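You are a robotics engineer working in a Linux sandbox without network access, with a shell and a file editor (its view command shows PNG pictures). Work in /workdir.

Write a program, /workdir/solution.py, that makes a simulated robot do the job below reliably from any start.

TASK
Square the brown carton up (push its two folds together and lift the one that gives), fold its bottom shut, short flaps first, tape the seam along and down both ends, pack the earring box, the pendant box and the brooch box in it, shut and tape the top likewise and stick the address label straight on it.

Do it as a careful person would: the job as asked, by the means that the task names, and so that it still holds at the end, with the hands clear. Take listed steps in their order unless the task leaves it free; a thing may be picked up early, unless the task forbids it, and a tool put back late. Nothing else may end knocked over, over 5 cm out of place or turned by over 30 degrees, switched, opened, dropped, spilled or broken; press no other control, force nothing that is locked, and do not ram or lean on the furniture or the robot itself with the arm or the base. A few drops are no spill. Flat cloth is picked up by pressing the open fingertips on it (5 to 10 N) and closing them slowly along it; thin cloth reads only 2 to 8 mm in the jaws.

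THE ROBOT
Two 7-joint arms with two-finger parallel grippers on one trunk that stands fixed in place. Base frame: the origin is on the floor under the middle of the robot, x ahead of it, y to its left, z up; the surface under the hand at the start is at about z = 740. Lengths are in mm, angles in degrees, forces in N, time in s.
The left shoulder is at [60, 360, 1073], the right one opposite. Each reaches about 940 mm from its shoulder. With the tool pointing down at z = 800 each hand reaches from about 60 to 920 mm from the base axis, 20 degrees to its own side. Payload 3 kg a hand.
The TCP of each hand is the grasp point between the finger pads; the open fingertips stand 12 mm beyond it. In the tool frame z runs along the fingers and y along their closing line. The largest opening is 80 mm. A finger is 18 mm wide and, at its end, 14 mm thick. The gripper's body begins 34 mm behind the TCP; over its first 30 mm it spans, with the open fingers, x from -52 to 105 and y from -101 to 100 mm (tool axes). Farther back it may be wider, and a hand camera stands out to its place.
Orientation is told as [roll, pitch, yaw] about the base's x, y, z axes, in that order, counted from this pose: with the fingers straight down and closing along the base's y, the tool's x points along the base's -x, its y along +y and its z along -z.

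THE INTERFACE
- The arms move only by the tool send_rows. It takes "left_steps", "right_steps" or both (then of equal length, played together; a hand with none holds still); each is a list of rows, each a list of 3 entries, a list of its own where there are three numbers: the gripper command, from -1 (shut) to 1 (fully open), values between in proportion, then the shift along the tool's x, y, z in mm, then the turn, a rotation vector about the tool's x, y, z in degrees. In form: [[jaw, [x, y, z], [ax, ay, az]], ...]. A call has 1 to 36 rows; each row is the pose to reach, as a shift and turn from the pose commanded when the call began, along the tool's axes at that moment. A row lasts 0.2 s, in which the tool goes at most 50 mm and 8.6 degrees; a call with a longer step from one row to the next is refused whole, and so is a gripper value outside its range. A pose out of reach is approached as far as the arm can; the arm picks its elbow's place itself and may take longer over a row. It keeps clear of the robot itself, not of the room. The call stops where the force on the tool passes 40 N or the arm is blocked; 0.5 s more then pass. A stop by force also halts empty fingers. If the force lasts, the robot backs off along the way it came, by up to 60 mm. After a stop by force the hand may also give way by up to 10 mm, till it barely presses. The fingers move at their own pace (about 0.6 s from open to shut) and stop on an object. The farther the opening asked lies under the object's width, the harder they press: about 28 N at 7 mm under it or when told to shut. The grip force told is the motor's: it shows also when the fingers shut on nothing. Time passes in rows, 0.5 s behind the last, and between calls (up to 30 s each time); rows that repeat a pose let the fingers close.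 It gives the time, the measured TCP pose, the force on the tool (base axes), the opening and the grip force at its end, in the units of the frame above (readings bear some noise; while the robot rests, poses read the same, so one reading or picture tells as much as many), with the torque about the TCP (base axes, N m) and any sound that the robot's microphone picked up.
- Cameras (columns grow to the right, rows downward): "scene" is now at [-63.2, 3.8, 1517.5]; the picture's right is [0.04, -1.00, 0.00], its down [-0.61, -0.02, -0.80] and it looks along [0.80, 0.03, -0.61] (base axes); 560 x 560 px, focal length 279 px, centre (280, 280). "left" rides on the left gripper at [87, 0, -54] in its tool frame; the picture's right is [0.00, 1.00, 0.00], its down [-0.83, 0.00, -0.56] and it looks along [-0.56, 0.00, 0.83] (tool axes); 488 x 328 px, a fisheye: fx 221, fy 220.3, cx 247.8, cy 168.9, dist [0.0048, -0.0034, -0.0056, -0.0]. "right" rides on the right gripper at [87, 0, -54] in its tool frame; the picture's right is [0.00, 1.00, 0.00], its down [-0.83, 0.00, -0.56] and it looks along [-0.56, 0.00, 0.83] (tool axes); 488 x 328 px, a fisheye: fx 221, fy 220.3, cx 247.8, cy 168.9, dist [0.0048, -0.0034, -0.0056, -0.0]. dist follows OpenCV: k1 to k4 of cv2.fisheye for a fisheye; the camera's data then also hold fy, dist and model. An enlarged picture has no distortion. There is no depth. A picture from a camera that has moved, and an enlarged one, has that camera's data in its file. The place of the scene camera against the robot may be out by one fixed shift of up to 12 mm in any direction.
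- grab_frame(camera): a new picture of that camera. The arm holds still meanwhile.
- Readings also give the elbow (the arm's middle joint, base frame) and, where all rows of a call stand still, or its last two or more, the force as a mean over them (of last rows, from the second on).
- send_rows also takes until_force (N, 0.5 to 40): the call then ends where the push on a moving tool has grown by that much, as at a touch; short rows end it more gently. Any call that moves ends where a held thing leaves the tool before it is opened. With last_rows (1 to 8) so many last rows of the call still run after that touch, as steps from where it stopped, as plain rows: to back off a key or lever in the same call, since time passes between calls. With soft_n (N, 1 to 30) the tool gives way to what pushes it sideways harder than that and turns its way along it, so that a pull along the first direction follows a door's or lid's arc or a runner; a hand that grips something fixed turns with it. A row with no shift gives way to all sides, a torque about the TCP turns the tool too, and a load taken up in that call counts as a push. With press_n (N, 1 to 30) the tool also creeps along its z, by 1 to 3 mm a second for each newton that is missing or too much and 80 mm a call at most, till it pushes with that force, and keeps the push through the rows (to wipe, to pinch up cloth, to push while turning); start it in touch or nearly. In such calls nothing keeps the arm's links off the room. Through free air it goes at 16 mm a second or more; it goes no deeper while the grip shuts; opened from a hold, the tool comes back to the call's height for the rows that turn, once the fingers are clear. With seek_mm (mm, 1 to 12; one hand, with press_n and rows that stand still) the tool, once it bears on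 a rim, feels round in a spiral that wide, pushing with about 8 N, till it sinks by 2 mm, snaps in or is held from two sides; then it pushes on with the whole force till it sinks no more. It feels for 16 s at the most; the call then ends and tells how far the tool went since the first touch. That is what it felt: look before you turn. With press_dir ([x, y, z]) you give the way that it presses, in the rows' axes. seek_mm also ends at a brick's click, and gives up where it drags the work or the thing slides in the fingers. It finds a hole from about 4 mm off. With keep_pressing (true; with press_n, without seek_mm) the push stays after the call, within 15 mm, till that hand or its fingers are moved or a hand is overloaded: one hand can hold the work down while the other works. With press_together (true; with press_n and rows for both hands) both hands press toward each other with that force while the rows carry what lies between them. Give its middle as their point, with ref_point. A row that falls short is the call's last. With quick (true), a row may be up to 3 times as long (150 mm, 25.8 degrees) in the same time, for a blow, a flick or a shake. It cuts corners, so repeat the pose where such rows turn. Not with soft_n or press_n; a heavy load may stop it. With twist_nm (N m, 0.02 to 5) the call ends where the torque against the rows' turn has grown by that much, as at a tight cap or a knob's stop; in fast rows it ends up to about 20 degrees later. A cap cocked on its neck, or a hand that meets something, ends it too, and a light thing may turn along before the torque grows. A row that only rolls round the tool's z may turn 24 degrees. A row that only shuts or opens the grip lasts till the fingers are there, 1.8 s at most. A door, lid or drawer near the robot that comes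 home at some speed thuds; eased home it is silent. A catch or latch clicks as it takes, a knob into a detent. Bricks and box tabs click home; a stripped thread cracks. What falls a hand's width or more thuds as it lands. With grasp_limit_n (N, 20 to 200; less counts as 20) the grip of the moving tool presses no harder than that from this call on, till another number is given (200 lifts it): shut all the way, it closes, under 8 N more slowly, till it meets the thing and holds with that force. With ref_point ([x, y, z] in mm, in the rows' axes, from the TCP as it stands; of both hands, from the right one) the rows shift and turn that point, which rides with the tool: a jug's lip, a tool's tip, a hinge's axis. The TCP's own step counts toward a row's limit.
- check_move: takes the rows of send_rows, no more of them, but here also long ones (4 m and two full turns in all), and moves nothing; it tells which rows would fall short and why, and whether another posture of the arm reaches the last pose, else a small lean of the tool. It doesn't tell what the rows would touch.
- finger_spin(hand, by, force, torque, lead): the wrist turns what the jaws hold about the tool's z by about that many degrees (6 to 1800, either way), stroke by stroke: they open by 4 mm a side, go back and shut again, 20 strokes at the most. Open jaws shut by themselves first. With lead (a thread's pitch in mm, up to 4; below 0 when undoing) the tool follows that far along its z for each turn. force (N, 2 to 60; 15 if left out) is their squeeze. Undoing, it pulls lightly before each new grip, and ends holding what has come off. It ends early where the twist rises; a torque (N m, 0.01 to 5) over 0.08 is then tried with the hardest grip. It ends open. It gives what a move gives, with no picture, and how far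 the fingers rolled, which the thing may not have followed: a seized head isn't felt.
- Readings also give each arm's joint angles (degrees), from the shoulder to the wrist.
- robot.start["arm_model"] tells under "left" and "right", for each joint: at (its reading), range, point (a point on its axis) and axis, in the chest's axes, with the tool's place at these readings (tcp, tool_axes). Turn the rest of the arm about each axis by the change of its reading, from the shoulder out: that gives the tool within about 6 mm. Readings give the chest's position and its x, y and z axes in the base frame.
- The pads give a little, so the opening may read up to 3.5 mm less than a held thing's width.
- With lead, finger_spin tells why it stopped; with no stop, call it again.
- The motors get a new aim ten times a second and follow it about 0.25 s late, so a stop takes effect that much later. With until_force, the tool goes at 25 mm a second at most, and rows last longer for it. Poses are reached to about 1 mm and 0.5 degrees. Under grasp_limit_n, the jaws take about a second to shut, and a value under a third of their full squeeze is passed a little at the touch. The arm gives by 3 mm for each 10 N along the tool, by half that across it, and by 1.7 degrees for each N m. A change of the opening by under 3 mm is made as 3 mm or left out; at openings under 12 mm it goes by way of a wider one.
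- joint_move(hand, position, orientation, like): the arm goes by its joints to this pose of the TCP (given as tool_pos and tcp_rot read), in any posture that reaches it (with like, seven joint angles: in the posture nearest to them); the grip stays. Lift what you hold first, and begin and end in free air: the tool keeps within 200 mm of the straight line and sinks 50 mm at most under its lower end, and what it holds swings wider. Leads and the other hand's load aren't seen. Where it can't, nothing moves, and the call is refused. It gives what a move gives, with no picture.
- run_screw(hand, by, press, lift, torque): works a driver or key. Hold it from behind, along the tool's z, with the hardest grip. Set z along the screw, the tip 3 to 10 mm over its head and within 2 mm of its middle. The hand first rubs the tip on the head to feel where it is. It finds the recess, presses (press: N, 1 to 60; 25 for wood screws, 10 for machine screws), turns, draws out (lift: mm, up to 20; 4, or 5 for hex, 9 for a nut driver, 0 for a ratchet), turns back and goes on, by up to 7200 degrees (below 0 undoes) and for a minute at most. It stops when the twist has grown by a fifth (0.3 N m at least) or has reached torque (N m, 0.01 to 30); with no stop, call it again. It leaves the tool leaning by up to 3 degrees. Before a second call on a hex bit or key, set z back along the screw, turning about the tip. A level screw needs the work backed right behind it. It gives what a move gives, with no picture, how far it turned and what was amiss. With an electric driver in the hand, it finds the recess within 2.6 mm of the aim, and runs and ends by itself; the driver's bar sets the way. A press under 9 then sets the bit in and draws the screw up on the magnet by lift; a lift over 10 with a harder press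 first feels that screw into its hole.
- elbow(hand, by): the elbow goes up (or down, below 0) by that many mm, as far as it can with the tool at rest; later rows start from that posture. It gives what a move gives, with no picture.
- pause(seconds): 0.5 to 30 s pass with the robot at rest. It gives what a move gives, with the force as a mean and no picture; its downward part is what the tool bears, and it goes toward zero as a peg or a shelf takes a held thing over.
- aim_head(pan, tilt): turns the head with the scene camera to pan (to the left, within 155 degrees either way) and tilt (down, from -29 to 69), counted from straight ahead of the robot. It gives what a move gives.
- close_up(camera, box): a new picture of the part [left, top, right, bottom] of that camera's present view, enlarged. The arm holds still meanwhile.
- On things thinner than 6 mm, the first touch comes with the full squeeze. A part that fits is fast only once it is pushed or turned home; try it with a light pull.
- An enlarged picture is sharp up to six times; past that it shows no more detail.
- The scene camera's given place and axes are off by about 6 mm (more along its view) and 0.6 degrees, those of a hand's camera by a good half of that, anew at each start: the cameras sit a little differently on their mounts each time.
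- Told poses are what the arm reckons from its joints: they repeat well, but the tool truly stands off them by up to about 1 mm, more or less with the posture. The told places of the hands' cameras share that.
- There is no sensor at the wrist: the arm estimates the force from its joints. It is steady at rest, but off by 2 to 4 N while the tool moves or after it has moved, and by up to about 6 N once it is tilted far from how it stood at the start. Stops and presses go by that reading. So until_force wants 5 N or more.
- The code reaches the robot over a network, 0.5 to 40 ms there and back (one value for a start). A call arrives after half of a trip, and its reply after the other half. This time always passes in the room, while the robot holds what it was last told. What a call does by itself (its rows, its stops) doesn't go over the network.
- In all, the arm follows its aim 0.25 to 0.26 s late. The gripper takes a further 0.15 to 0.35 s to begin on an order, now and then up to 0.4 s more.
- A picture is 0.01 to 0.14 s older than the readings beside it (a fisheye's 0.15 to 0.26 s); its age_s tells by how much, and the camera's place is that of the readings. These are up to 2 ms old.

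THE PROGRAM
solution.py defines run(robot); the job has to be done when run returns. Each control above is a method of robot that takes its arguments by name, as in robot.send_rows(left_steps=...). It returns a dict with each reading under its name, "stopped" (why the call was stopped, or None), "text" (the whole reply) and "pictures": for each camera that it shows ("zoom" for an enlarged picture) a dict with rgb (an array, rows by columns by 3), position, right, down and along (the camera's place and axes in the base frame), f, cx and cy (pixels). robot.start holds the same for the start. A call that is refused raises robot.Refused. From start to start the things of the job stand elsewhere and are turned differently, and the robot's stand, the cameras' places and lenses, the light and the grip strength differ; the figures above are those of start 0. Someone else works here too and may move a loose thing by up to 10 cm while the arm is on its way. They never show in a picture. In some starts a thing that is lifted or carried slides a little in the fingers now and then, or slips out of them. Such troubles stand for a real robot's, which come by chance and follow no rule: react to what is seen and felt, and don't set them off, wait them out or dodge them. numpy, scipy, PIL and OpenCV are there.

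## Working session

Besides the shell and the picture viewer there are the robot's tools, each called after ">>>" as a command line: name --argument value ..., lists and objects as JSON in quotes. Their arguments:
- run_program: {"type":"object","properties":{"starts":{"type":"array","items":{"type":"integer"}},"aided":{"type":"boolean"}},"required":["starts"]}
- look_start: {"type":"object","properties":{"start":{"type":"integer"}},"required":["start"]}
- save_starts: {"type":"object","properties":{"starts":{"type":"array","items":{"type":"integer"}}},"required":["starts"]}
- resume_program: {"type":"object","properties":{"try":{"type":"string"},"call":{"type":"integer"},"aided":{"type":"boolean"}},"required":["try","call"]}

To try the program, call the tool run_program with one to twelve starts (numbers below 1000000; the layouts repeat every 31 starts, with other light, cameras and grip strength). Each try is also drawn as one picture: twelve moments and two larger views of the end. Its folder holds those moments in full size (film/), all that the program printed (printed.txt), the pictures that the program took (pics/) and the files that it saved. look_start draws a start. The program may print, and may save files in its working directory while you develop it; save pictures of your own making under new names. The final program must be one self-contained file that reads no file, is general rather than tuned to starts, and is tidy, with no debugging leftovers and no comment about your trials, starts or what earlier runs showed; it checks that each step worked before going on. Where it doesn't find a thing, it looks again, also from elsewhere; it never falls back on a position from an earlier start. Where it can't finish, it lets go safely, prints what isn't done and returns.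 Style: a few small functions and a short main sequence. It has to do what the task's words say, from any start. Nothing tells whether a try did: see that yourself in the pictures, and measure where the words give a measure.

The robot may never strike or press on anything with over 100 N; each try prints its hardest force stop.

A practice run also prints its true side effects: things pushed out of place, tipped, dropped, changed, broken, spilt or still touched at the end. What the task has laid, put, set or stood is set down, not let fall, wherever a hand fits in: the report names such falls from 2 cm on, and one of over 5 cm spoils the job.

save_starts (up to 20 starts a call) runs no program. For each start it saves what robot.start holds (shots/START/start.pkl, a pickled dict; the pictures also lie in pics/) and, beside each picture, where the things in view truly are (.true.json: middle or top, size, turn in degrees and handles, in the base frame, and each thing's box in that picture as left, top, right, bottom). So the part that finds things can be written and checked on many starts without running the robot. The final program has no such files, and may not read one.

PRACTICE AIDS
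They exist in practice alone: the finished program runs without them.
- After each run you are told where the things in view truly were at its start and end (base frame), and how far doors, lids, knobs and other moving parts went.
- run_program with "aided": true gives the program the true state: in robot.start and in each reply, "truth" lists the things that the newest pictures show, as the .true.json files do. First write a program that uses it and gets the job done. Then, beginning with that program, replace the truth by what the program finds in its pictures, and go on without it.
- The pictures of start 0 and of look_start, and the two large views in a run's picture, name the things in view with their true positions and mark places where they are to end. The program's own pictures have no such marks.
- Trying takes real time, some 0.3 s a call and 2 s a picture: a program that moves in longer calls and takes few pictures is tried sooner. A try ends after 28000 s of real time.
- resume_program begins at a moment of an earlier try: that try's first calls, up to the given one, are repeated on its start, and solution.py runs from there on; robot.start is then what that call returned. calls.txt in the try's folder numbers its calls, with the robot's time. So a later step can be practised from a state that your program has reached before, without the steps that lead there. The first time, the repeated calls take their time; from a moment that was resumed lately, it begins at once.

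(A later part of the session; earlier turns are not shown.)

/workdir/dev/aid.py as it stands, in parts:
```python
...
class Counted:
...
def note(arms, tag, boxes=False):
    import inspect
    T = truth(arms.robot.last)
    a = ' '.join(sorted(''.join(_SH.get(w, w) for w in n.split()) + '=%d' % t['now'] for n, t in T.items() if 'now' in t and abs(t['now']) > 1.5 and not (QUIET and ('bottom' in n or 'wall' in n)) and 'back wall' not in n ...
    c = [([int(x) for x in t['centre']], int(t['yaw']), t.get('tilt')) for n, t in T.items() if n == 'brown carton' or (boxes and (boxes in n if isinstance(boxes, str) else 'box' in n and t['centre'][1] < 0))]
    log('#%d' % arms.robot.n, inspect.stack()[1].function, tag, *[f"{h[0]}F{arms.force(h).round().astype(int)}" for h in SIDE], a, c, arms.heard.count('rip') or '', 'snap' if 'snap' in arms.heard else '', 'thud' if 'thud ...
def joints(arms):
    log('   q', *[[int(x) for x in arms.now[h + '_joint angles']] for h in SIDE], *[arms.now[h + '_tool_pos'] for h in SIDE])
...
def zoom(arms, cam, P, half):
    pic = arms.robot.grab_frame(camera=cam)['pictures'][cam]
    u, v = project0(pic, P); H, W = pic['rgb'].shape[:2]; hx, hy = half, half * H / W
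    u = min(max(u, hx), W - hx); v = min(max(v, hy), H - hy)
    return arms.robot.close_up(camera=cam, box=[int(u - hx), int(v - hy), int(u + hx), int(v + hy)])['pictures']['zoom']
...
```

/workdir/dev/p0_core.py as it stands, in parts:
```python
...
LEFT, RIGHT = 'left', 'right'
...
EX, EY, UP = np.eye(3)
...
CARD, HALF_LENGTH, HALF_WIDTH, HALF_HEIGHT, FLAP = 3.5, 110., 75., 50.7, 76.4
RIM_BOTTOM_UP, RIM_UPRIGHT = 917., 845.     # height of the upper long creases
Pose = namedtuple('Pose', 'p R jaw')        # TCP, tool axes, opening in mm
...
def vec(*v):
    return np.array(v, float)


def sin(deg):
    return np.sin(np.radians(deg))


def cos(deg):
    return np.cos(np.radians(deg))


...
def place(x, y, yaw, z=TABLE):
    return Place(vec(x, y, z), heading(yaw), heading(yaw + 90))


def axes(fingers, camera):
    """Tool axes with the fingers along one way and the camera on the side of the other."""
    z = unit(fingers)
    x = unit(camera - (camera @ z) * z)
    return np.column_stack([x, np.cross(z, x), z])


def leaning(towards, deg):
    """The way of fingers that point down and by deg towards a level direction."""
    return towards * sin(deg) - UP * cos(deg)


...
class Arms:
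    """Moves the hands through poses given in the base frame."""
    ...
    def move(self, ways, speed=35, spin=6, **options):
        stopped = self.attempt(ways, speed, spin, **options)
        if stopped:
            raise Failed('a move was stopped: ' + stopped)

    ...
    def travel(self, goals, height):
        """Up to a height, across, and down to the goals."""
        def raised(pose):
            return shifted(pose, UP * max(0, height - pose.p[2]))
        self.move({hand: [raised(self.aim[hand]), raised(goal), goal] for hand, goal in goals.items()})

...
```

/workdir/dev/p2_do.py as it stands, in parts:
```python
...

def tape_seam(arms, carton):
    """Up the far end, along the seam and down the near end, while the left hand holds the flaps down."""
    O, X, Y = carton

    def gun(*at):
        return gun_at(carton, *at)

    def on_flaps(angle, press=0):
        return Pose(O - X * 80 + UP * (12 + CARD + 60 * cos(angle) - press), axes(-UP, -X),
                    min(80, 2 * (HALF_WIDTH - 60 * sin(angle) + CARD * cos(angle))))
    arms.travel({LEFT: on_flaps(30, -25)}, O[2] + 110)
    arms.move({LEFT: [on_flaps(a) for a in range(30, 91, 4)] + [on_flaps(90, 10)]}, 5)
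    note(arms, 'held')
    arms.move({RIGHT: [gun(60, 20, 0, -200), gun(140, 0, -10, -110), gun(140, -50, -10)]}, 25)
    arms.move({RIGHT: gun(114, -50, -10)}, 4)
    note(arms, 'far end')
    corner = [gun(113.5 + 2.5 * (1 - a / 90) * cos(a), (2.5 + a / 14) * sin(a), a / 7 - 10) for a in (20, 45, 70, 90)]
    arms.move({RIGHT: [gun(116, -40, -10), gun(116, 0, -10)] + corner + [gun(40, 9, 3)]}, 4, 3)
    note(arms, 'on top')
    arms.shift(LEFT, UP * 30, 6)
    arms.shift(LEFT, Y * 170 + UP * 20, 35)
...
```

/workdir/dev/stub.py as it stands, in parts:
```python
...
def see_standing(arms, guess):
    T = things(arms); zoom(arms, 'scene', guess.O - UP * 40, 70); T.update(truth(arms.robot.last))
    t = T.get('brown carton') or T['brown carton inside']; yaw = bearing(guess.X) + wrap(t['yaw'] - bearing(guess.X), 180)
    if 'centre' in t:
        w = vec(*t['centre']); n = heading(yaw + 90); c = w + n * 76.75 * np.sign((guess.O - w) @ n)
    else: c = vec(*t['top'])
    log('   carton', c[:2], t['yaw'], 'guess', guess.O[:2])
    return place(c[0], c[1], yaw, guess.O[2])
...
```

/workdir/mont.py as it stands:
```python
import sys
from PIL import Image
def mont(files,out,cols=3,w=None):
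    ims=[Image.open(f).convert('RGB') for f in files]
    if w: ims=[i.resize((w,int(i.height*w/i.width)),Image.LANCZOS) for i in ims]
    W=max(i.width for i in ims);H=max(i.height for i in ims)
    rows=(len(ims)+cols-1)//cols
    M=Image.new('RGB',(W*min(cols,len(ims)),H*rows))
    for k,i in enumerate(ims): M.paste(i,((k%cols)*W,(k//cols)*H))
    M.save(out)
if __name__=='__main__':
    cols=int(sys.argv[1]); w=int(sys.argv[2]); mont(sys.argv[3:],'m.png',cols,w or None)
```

```bash
cd /workdir; cat dev/aid.py dev/stub.py dev/m1.py dev/m2.py mp.sh last.sh z.sh
```

```text
# ------------------------------------------------------------ dev only
import json, pickle
_LOG = open('log.txt', 'a')
def log(*a):
    _LOG.write(' '.join(str(x) for x in a) + '\n'); _LOG.flush()
np.set_printoptions(precision=1, suppress=True)
_SH = {'bottom': 'b', 'top': 't', 'left': 'L', 'right': 'R', 'front': 'F', 'back': 'B', 'flap': '', 'wall': 'w', 'brown': '', 'carton': ''}
def truth(r):
    T = r.get('truth', []); T = T['things'] if isinstance(T, dict) else T
    return {t['name']: t for t in T}
class Counted:
    def __init__(s, robot): s._r = robot; s.n = 0; s.start = robot.start; s.Refused = robot.Refused; s.last = robot.start
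    def __getattr__(s, name):
        f = getattr(s._r, name)
        def g(**k):
            r = f(**k); s.n += 1
            if 'truth' in r: s.last = r
            return r
        return g
def note(arms, tag, boxes=False):
    import inspect
    T = truth(arms.robot.last)
    a = ' '.join(sorted(''.join(_SH.get(w, w) for w in n.split()) + '=%d' % t['now'] for n, t in T.items() if 'now' in t and abs(t['now']) > 1.5 and not (QUIET and ('bottom' in n or 'wall' in n)) and 'back wall' not in n and 'right wall' not in n))
    c = [([int(x) for x in t['centre']], int(t['yaw']), t.get('tilt')) for n, t in T.items() if n == 'brown carton' or (boxes and (boxes in n if isinstance(boxes, str) else 'box' in n and t['centre'][1] < 0))]
    log('#%d' % arms.robot.n, inspect.stack()[1].function, tag, *[f"{h[0]}F{arms.force(h).round().astype(int)}" for h in SIDE], a, c, arms.heard.count('rip') or '', 'snap' if 'snap' in arms.heard else '', 'thud' if 'thud' in arms.heard else '')
def joints(arms):
    log('   q', *[[int(x) for x in arms.now[h + '_joint angles']] for h in SIDE], *[arms.now[h + '_tool_pos'] for h in SIDE])
def project0(pic, P):
    d = np.asarray(P, float) - pic['position']
    x, y, z = d @ np.asarray(pic['right']), d @ np.asarray(pic['down']), d @ np.asarray(pic['along'])
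    if pic.get('model') == 'fisheye':
        r = np.hypot(x, y) + 1e-9; t = np.arctan2(r, z); k = pic['dist']
        td = t * (1 + k[0] * t**2 + k[1] * t**4 + k[2] * t**6 + k[3] * t**8)
        return np.stack([pic['cx'] + pic['f'] * td * x / r, pic['cy'] + pic['fy'] * td * y / r], -1)
    return np.stack([pic['cx'] + pic['f'] * x / z, pic['cy'] + pic.get('fy', pic['f']) * y / z], -1)
def zoom(arms, cam, P, half):
    pic = arms.robot.grab_frame(camera=cam)['pictures'][cam]
    u, v = project0(pic, P); H, W = pic['rgb'].shape[:2]; hx, hy = half, half * H / W
    u = min(max(u, hx), W - hx); v = min(max(v, hy), H - hy)
    return arms.robot.close_up(camera=cam, box=[int(u - hx), int(v - hy), int(u + hx), int(v + hy)])['pictures']['zoom']
def look_pose(target, dirn, dist, side):
    R = axes(dirn, side) @ turn(EY, 34.3)
    return Pose(np.asarray(target, float) - unit(dirn) * dist - R @ vec(87, 0, -54), R, 80)
QUIET = False
def things(arms):
    return truth(arms.robot.grab_frame(camera='scene'))
def see_flat(arms):
    T = things(arms); t = T['brown carton inside']; Y = heading(t['yaw'] + 90)
    c = T['brown carton']['centre'] if 'brown carton' in T else vec(*t['top']) + Y * 45
    return place(c[0], c[1], t['yaw'])
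def see_lying(arms, guess):
    T = things(arms)
    return see_flat(arms), T['brown carton left wall']['now'] if 'brown carton left wall' in T else guess
def see_standing(arms, guess):
    T = things(arms); zoom(arms, 'scene', guess.O - UP * 40, 70); T.update(truth(arms.robot.last))
    t = T.get('brown carton') or T['brown carton inside']; yaw = bearing(guess.X) + wrap(t['yaw'] - bearing(guess.X), 180)
    if 'centre' in t:
        w = vec(*t['centre']); n = heading(yaw + 90); c = w + n * 76.75 * np.sign((guess.O - w) @ n)
    else: c = vec(*t['top'])
    log('   carton', c[:2], t['yaw'], 'guess', guess.O[:2])
    return place(c[0], c[1], yaw, guess.O[2])
def topview(pic, z, x0, x1, y0, y1, s=1.0):
    x, y = np.meshgrid(np.arange(x0, x1, 1 / s), np.arange(y0, y1, 1 / s), indexing='ij')
    m = (project0(pic, np.stack([x, y, np.full_like(x, z)], -1)) - 0.5).astype(np.float32)
    return cv2.remap(pic['rgb'], m[..., 0], m[..., 1], cv2.INTER_LINEAR).astype(float)
def blobs(mask, x0, y0, s=1.0, least=50):
    n, lab = cv2.connectedComponents(mask.astype(np.uint8))
    out = [np.argwhere(lab == k) / s + [x0, y0] for k in range(1, n)]
    return sorted([p for p in out if len(p) / s / s > least], key=lambda p: -len(p))
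def see_gun(arms):
    pic = arms.robot.grab_frame(camera='right')['pictures']['right']; out = {}
    for key, z in (('handle', 785), ('hub', 798)):
        im = topview(pic, z, 480, 1020, -800, -330)
        red = (im[..., 0] > 2.3 * im[..., 1]) & (im[..., 0] > 2.0 * im[..., 2]) & (im[..., 0] > 50)
        red = cv2.morphologyEx(red.astype(np.uint8), cv2.MORPH_OPEN, np.ones((5, 5), np.uint8))
        for p in blobs(red, 480, -800, least=600):
            c = p.mean(0); w, v = np.linalg.eigh(np.cov(p.T))
            if (w[1] > 5 * w[0]) == (key == 'handle') and key not in out: out[key] = (vec(*c, 0), vec(*v[:, 1] * np.sign(v[0, 1]), 0))
    c, u = out['handle']
    return Pose(c + u * ((out['hub'][0] - c) @ u - 77) + UP * 769, axes(-UP, -u), 52)
def run(robot):
    arms = Arms(Counted(robot)); y = -180
    try:
        arms.park(); flat = see_flat(arms)
        drag_flat(arms, flat, place(620, y, -90)); arms.park(); flat = see_flat(arms); note(arms, 'dragged')
        raise_fold(arms, flat); flat, rest = see_lying(arms, 25)
        break_creases(arms, flat, rest); flat, rest = see_lying(arms, 61)
        stand_up(arms, flat, rest, (640, y)); joints(arms); arms.park()
        c = see_standing(arms, place(640, y, -90, RIM_BOTTOM_UP)); note(arms, 'stands')
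        fold_short_flaps(arms, c); arms.park(); c = see_standing(arms, c)
        swivel(arms, c, -c.Y, HALF_WIDTH, 0, (635, y), -bearing(c.X)); arms.park()
        c = see_standing(arms, place(635, y, 0, RIM_BOTTOM_UP)); note(arms, 'swivelled')
        fold_long_flaps(arms, c, 0); arms.park()
        home = take_gun(arms); c = see_standing(arms, c); note(arms, 'gun')
        tape_seam(arms, c); put_gun_back(arms, home); arms.park(); c = see_standing(arms, c); note(arms, 'taped')
        flip(arms, c); arms.park(); c = see_standing(arms, place(635, y, 0, RIM_UPRIGHT)); note(arms, 'flipped')
        spread_long_flaps(arms, c); arms.park(); c = see_standing(arms, c)
        swivel(arms, c, -c.X, HALF_LENGTH, 0, (595, -95), -90 - bearing(c.X)); arms.park()
        c = see_standing(arms, place(595, -95, -90, RIM_UPRIGHT)); note(arms, 'ready')
    except Failed as e:
        note(arms, 'FAILED ' + str(e)); joints(arms); zoom(arms, 'scene', vec(640, y, 860), 90)
def run(robot):
    arms = Arms(Counted(robot)); y = -180
    try:
        c = see_standing(arms, place(595, -95, -90, RIM_UPRIGHT)); note(arms, 'ready')
        swivel(arms, c, -c.Y, HALF_WIDTH, 55, (625, y)); arms.park()
        c = see_standing(arms, place(625, y, 0, RIM_UPRIGHT)); note(arms, 'swivelled', 1)
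        fold_long_flaps(arms, c, 55); arms.park()
        home = take_gun(arms); c = see_standing(arms, c); note(arms, 'gun')
        tape_seam(arms, c); put_gun_back(arms, home); arms.park(); c = see_standing(arms, c); note(arms, 'taped')
        t = things(arms)['address label']; take_label(arms, place(*t['centre'][:2], t['yaw'] + 90, 815)); joints(arms)
        arms.move({RIGHT: look_pose(c.O, vec(0, 1, -.45), 260, -EY)}); joints(arms)
        lay_label(arms, c); joints(arms)
    except Failed as e:
        note(arms, 'FAILED ' + str(e)); joints(arms); zoom(arms, 'scene', vec(640, y, 860), 90)
QUIET = True
#!/bin/bash
cd /workdir/dev; cat p0_core.py p2_do.py aid.py stub.py "$@" > /workdir/solution.py
#!/bin/bash
d=$(ls -d /workdir/runs/*/ | tail -1); echo $d; cat $d/log.txt | tail -${1:-60}; cat $d/printed.txt | tail -15
#!/bin/bash
# montage of zoom pictures of newest run
d=$(ls -d /workdir/runs/*/ | tail -1); cd /workdir; python3 mont.py ${1:-2} ${2:-560} $(ls $d/pics/*zoom.png | sort -V)
```

```bash
cd /workdir; ls runs | tail -12; ls runs/044_start21; ls runs/044_start21/pics | tail -20; cat runs/044_start21/log.txt; cat runs/042_start21/log.txt; sed -n '/^def run/,$p' runs/042_start21/solution.py
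```

```text
033_start7
034_start21
035_start21
036_start21
037_start21
038_start21
039_start21
040_start21
041_start21
042_start21
043_start21
044_start21
calls.txt
film
film.png
log.txt
pics
printed.txt
solution.py
281_right.json
281_right.png
288_scene.json
288_scene.png
289_scene.json
289_scene.png
290_zoom.json
290_zoom.png
315_scene.json
315_scene.png
316_scene.json
316_scene.png
317_zoom.json
317_zoom.png
318_scene.json
318_scene.png
320_scene.json
320_scene.png
321_zoom.json
321_zoom.png
   carton [ 582.7 -102.7] 91.0 guess [595. -95.]
#3 run ready lF[-1 -1  0] rF[0 2 2] Ft=-55 Lt=87 Rt=86 [([506, -104, 792], 91, 90)]   
#7 swivel turned lF[-2  2 -1] rF[-1 -1  2] Ft=-55 Lt=87 Rt=86 [([624, -105, 793], 0, 90)]   
   carton [ 624.  -181.8] 0.0 guess [ 625. -180.]
#14 run swivelled lF[-2  0  1] rF[0 0 1] Bt=-56 Ft=-55 Lt=87 Rt=86 [([624, -105, 792], 0, 90), ([625, -150, 758], 0, 0), ([625, -156, 788], -90, 0)]   
#17 fold_long_flaps shut lF[0 5 3] rF[ 1 -3  8] Bt=88 Ft=88 Lt=89 Rt=89 [([626, -102, 792], 0, 90)]   
#20 fold_long_flaps rest lF[ 0  0 -1] rF[-1  0  0] Bt=33 Ft=31 Lt=87 Rt=86 [([626, -102, 792], 0, 90)]   
   carton [ 626.  -178.8] 0.0 guess [ 624.  -181.8]
#33 run gun lF[-1 -1  0] rF[-1  1 -2] Bt=33 [([626, -102, 792], 0, 90)]   
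#35 tape_seam held lF[-13   5  34] rF[ 0  1 -2] Bt=71 Ft=83 Lt=89 Rt=89 [([631, -91, 801], -6, 93)]   
#37 tape_seam far end lF[-11   4  32] rF[ 6  0 -4] Bt=72 Ft=84 Lt=89 Rt=89 [([631, -92, 801], -6, 93)] 1  
#39 tape_seam on top lF[-12   4  33] rF[11 -2 -4] Bt=72 Ft=84 Lt=89 Rt=89 [([631, -92, 801], -6, 93)] 3 snap 
#43 tape_seam along lF[-3  0  0] rF[ 0  0 -3] Bt=37 Ft=37 Lt=87 Rt=87 [([645, 63, 792], -32, 90)] 3 snap 
#47 tape_seam near end lF[-2  1 14] rF[ 0  1 -3] Bt=34 Ft=79 Lt=89 Rt=88 [([667, 84, 793], -31, 90)] 3 snap 
#48 tape_seam cut lF[-3  2 14] rF[ 0  0 -3] Bt=34 Ft=80 Lt=89 Rt=88 [([667, 84, 793], -31, 90)] 3 snap 
#52 put_gun_back gun down lF[-1  1  1] rF[0 0 2] Bt=32 Ft=37 Lt=87 Rt=86 [([667, 84, 792], -31, 90)] 3 snap 
   carton [627.5  18.2] -31.0 guess [ 626.  -178.8]
#58 run taped lF[-2  0 -1] rF[ 1 -1  1] Bt=32 Ft=37 Lt=87 Rt=86 [([667, 84, 792], -31, 90)] 3 snap 
#60 run FAILED a move was stopped: stopped in row 22 (left hand): the force on the tool passed its limit at 40 N (the readings are from after the stop); the commanded pose is now the measured one lF[-2  1  2] rF[-2 -1  2] Bt=32 Ft=68 Lt=88 Rt=87 [([665, 85, 792], -31, 90)] 3 snap 
   q [8, 45, 14, 88, -91, 17, 3] [0, -6, -14, 131, -2, 55, -13] [783.3, 59.9, 893.8] [540.3, -488.7, 1039.4]
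   carton [592.7 -97.3] 89.0 guess [595. -95.]
#3 run ready lF[-3  0  0] rF[ 0 -1  1] Ft=-52 [([516, -96, 792], 89, 90)]   
   carton [592.7 -97.3] 89.0 guess [592.7 -97.3]
#18 lower_in down lF[-2  0  0] rF[ 0 -1  1] Bt=-56 Ft=-55 [([516, -96, 793], 89, 90), ([640, -98, 764], -1, 0)]   
#20 lower_in out lF[-1  1 -2] rF[-1 -1  1] Bt=-56 Ft=-55 [([516, -96, 793], 89, 90), ([640, -98, 758], -1, 0)]   
   carton [ 583.7 -101.7] 91.0 guess [592.7 -97.3]
#35 lower_in down lF[-2 -1  2] rF[0 1 2] Bt=-56 Ft=-55 [([506, -103, 792], 91, 89), ([631, -102, 760], 1, 1), ([552, -102, 763], 91, 1)]   
#37 lower_in out lF[-3  0 -1] rF[0 0 1] Bt=-56 Ft=-55 [([507, -103, 792], 91, 90), ([632, -102, 759], 1, 0), ([552, -102, 758], 90, 0)]   
   carton [ 583.7 -101.7] 91.0 guess [ 583.7 -101.7]
#52 lower_in down lF[-1  0  1] rF[-1 -1  1] Bt=-56 Ft=-55 [([507, -103, 792], 91, 90), ([632, -102, 759], 1, 0), ([552, -102, 758], 90, 0), ([557, -102, 793], 0, 0)]   
#54 lower_in out lF[-2  1 -1] rF[ 0 -1  1] Bt=-56 Ft=-55 [([507, -103, 792], 91, 90), ([632, -102, 759], 1, 0), ([552, -102, 758], 90, 0), ([557, -102, 788], 1, 0)]   
   carton [ 583.7 -101.7] 91.0 guess [ 583.7 -101.7]
#58 run packed lF[-2 -1  0] rF[0 0 2] Ft=-55 [([507, -103, 792], 91, 90), ([632, -102, 759], 1, 0), ([552, -102, 758], 90, 0), ([557, -102, 788], 1, 0)]   
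#62 fold_short_flaps over lF[-1 -6  2] rF[0 2 2] Bt=-56 Ft=-55 Lt=166 Rt=164 [([507, -104, 792], 91, 90)]   
#64 fold_short_flaps rest lF[0 0 0] rF[ 0 -2  1] Bt=-56 Ft=-55 Lt=87 Rt=86 [([506, -104, 792], 91, 90)]   
   carton [ 582.7 -102.7] 91.0 guess [ 583.7 -101.7]
#70 run FAILED a move was stopped: right hand out of reach, approached as far as the arm can: row 3 (row 3: joint 6, 7 at its end (1 is at the shoulder); short by 12.0 mm and 1.0 degrees) lF[-2  0 -1] rF[0 0 2] Bt=-56 Ft=-55 Lt=87 Rt=86 [([506, -104, 792], 91, 90)]   
   q [-24, -14, 30, 137, 8, 55, 0] [-65, -37, 126, 160, 43, -32, 119] [519.9, 310.1, 1041.0] [435.1, -103.5, 895.7]
def run(robot):
    arms = Arms(Counted(robot)); y = -180
    try:
        c = see_standing(arms, place(595, -95, -90, RIM_UPRIGHT)); note(arms, 'ready')
        for name, w, cam, along, off, h in (('earring box', 52, 1, 48, 15, 773.5), ('pendant box', 52, -1, 30, 0, 771.5), ('brooch box', 45, -1, 25, 0, 803.5)):
            t = things(arms)[name]; top = vec(*t['centre'][:2], t['foot_top_z'][1])
            az = t['yaw'] + (90 if name != 'brooch box' else 0); az = wrap(az - 60, 180) + 60 if name != 'earring box' else wrap(az, 90)
            g = box_grip(top + UP * 1, heading(az), 22, off, w + 24)
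            arms.travel({LEFT: shifted(g, UP * 50)}, 960); arms.move({LEFT: g}, 10); arms.grip(LEFT, w - 2.5)
            arms.shift(LEFT, UP * 40, 10); arms.travel({LEFT: Pose(vec(560, 250, 980), DOWN, w - 2.5)}, 980); c = see_standing(arms, c)
            lower_in(arms, c, w, c.Y * cam, along, off, h + 1); arms.park(LEFT)
        c = see_standing(arms, c); note(arms, 'packed', 1)
        fold_short_flaps(arms, c); arms.park(); c = see_standing(arms, c)
        swivel(arms, c, -c.Y, HALF_WIDTH, 55, (635, y), -bearing(c.X)); arms.park()
        c = see_standing(arms, place(635, y, 0, RIM_UPRIGHT)); note(arms, 'swivelled', 1)
        fold_long_flaps(arms, c, 55); arms.park()
        home = take_gun(arms); c = see_standing(arms, c); note(arms, 'gun')
        tape_seam(arms, c); put_gun_back(arms, home); arms.park(); c = see_standing(arms, c); note(arms, 'taped')
    except Failed as e:
        note(arms, 'FAILED ' + str(e)); joints(arms); zoom(arms, 'scene', vec(640, y, 860), 90)
QUIET = True
```

View /workdir/start0/pics/000_scene.png

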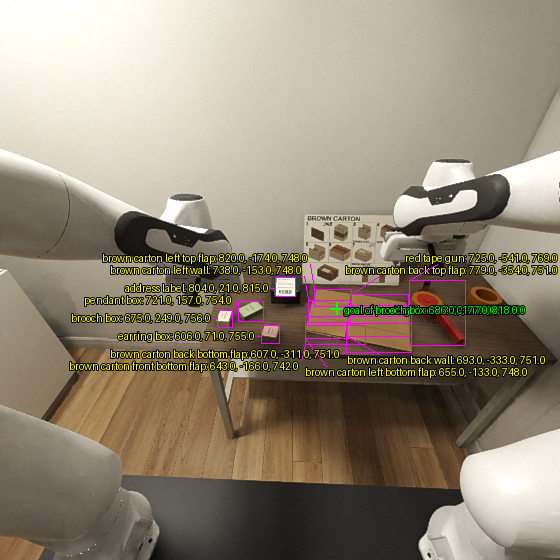

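```bash
cd /workdir; sed -n 225,250p runs/044_start21/calls.txt | cut -c1-150
python3 - <<'E'
import re
s=open('dev/p2_do.py').read()
old=s[s.index("    def on_flaps(angle, press=0):"):s.index("    note(arms, 'held')")]
new='''    hold_long_flaps(arms, carton)
'''
s=s.replace(old,new)
s=s.replace('''def tape_seam(arms, carton):''','''def hold_long_flaps(arms, carton):
    """The left hand hooks the left flap, gets astride the right one and presses both down."""
    O, X, Y = carton

    def hooking(y, z):
        R = axes(leaning(-Y, 24), -X)
        return Pose(O - X * 80 + Y * y + UP * z - R @ vec(0, 40, 12), R, 80)

    def astride(angle, press=0):
        return Pose(O - X * 80 + UP * (12 + CARD + 60 * cos(angle) - press), axes(-UP, -X),
                    2 * (HALF_WIDTH - 60 * sin(angle) + CARD * cos(angle)))
    arms.travel({LEFT: hooking(62, 80)}, O[2] + 110)
    arms.move({LEFT: [hooking(62, 46), hooking(24, 38)]}, 6)
    note(arms, 'hooked')
    arms.move({LEFT: [astride(a) for a in range(50, 91, 4)] + [astride(90, 10)]}, 5)


def tape_seam(arms, carton):''')
open('dev/p2_do.py','w').write(s)
E
cat > dev/m2.py <<'E'
def run(robot):
    arms = Arms(Counted(robot)); y = -180
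    try:
        c = see_standing(arms, place(625, y, 0, RIM_UPRIGHT)); note(arms, 'gun'); arms.aim[RIGHT] = arms.aim[RIGHT]._replace(jaw=0)
        tape_seam(arms, c); note(arms, 'taped'); zoom(arms, 'scene', c.O, 50)
    except Failed as e:
        note(arms, 'FAILED ' + str(e)); joints(arms); zoom(arms, 'scene', vec(640, y, 860), 90)
QUIET = True
E
./mp.sh m2.py
```

```text
225 526.1 s close_up
226 529.6 s send_rows
227 531.2 s send_rows
228 538.8 s send_rows
229 540.3 s send_rows
230 541.6 s send_rows
231 542.6 s send_rows
232 546.1 s send_rows
233 548.2 s send_rows
234 548.2 s grab_frame
235 549.7 s send_rows
236 549.8 s grab_frame
237 551.4 s send_rows
238 553.0 s send_rows
239 554.7 s send_rows
240 556.0 s send_rows
241 558.9 s send_rows
242 558.9 s grab_frame
243 559.0 s grab_frame
244 559.0 s close_up
245 562.9 s send_rows
246 567.9 s send_rows
247 575.2 s send_rows
248 577.1 s send_rows
249 584.8 s send_rows
250 587.4 s send_rows
```

>>> resume_program --try "044_start21" --call 241 --aided true

```text
start 21: the program ran to its end; ended at 571 s after 9 calls; force stops 1, the hardest at 40 N; side effects: carton front top is still touched; tape gun is still touched; picture: runs/045_start21/film.png
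truly, at the start (base frame, mm): brown carton middle [643.0, -160.0, 742.0], turned -92.0 degrees; earring box middle [590.0, 136.0, 755.0], turned 4.0 degrees; brown carton inside top [598.0, -158.0, 818.0], turned -92.0 degrees; pendant box middle [768.0, 72.0, 754.0], turned -57.0 degrees; brooch box middle [768.0, 191.0, 756.0], turned -169.0 degrees; address label middle [873.0, 54.0, 815.0], turned -94.0 degrees; brown carton back bottom flap middle [548.0, -306.0, 751.0], turned to 0.0 degrees (shut 90.0, open 0.0); brown carton back wall middle [637.0, -310.0, 751.0], turned to 178.0 degrees (shut 90.0, open 0.0); brown carton front bottom flap middle [554.0, -156.0, 742.0], turned to 0.0 degrees (shut 90.0, open 0.0); brown carton left bottom flap middle [559.0, -121.0, 748.0], turned to 0.0 degrees (shut 90.0, open 0.0); brown carton left wall middle [644.0, -125.0, 748.0], turned to 2.0 degrees (shut 90.0, open 0.0); brown carton back top flap middle [725.0, -313.0, 751.0], turned to 0.0 degrees (shut 90.0, open 0.0); brown carton front top flap middle [731.0, -164.0, 742.0], turned to 0.0 degrees (shut 90.0, open 0.0); brown carton left top flap middle [729.0, -128.0, 748.0], turned to 0.0 degrees (shut 90.0, open 0.0); label feeder middle [899.0, 52.0, 777.0], turned -94.0 degrees
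truly, at the end (base frame, mm): brown carton middle [615.0, -127.0, 792.0], turned 10.0 degrees; address label middle [873.0, 54.0, 815.0], turned -94.0 degrees; brown carton left top flap middle [557.0, -215.0, 840.0], turned to 88.0 degrees (shut 90.0, open 0.0); red tape gun middle [674.0, -577.0, 1006.0], turned -10.0 degrees; brown carton front top flap middle [621.0, -158.0, 866.0], turned to 53.9 degrees (shut 90.0, open 0.0); brown carton left wall middle [520.0, -223.0, 792.0], turned to 88.8 degrees (shut 90.0, open 0.0); brown carton back top flap middle [641.0, -257.0, 875.0], turned to 33.7 degrees (shut 90.0, open 0.0); brown carton left bottom flap middle [558.0, -215.0, 745.0], turned to 89.7 degrees (shut 90.0, open 0.0); brown carton right top flap middle [703.0, -190.0, 841.0], turned to 86.7 degrees (shut 90.0, open 0.0); brown carton back wall middle [645.0, -278.0, 792.0], turned to 91.2 degrees (shut 90.0, open 0.0); brown carton right wall middle [740.0, -183.0, 792.0], turned to 88.8 degrees (shut 90.0, open 0.0); parcel tape roll middle [805.0, -775.0, 764.0], turned 0.0 degrees; carton leaflet middle [979.0, -259.0, 873.0], turned -90.0 degrees; label feeder middle [899.0, 52.0, 777.0], turned -94.0 degrees
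truly, parts that move: brown carton back bottom flap turns from 90 (shut) to 0 (open) degrees: 0 at the start, 0 to 90 on the way, 90 at the end; brown carton back wall turns from 90 (shut) to 0 (open) degrees: 178 at the start, 91.2 to 178 on the way, 91.2 at the end; brown carton front bottom flap turns from 90 (shut) to 0 (open) degrees: 0 at the start, 0 to 90 on the way, 90 at the end; brown carton left bottom flap turns from 90 (shut) to 0 (open) degrees: 0 at the start, 0 to 89.7 on the way, 89.7 at the end; brown carton left wall turns from 90 (shut) to 0 (open) degrees: 2 at the start, 2 to 88.8 on the way, 88.8 at the end; brown carton back top flap turns from 90 (shut) to 0 (open) degrees: 0 at the start, -56.7 to 88.5 on the way, 33.7 at the end; brown carton front top flap turns from 90 (shut) to 0 (open) degrees: 0 at the start, -55.2 to 88.4 on the way, 53.9 at the end; brown carton left top flap turns from 90 (shut) to 0 (open) degrees: 0 at the start, 0 to 89.6 on the way, 88 at the end
```

```bash
cd /workdir; ./last.sh; ./z.sh 2 560
```

```text
/workdir/runs/045_start21/
   carton [ 626.  -178.8] 0.0 guess [ 625. -180.]
#3 run gun lF[-1 -1  0] rF[-1  1 -2] Bt=33 [([626, -102, 792], 0, 90)]   
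#5 hold_long_flaps hooked lF[-1  1  1] rF[-1  0 -3] Bt=33 Ft=42 Lt=87 Rt=86 [([619, -114, 793], 5, 90)]   
#6 tape_seam held lF[-8  6 37] rF[-2  0 -3] Bt=33 Ft=58 Lt=88 Rt=87 [([615, -124, 792], 9, 90)]   
#7 run FAILED a move was stopped: stopped in row 4 (left hand): the force on the tool passed its limit at 40 N (the readings are from after the stop); the commanded pose is now the measured one lF[-5  0  5] rF[ 0  0 -4] Bt=33 Ft=53 Lt=88 Rt=86 [([615, -127, 792], 10, 90)]   
   q [46, 44, 3, 81, -5, 53, 52] [2, 19, -29, 103, 21, 65, -26] [545.8, -182.5, 876.7] [632.1, -586.7, 1005.1]
```

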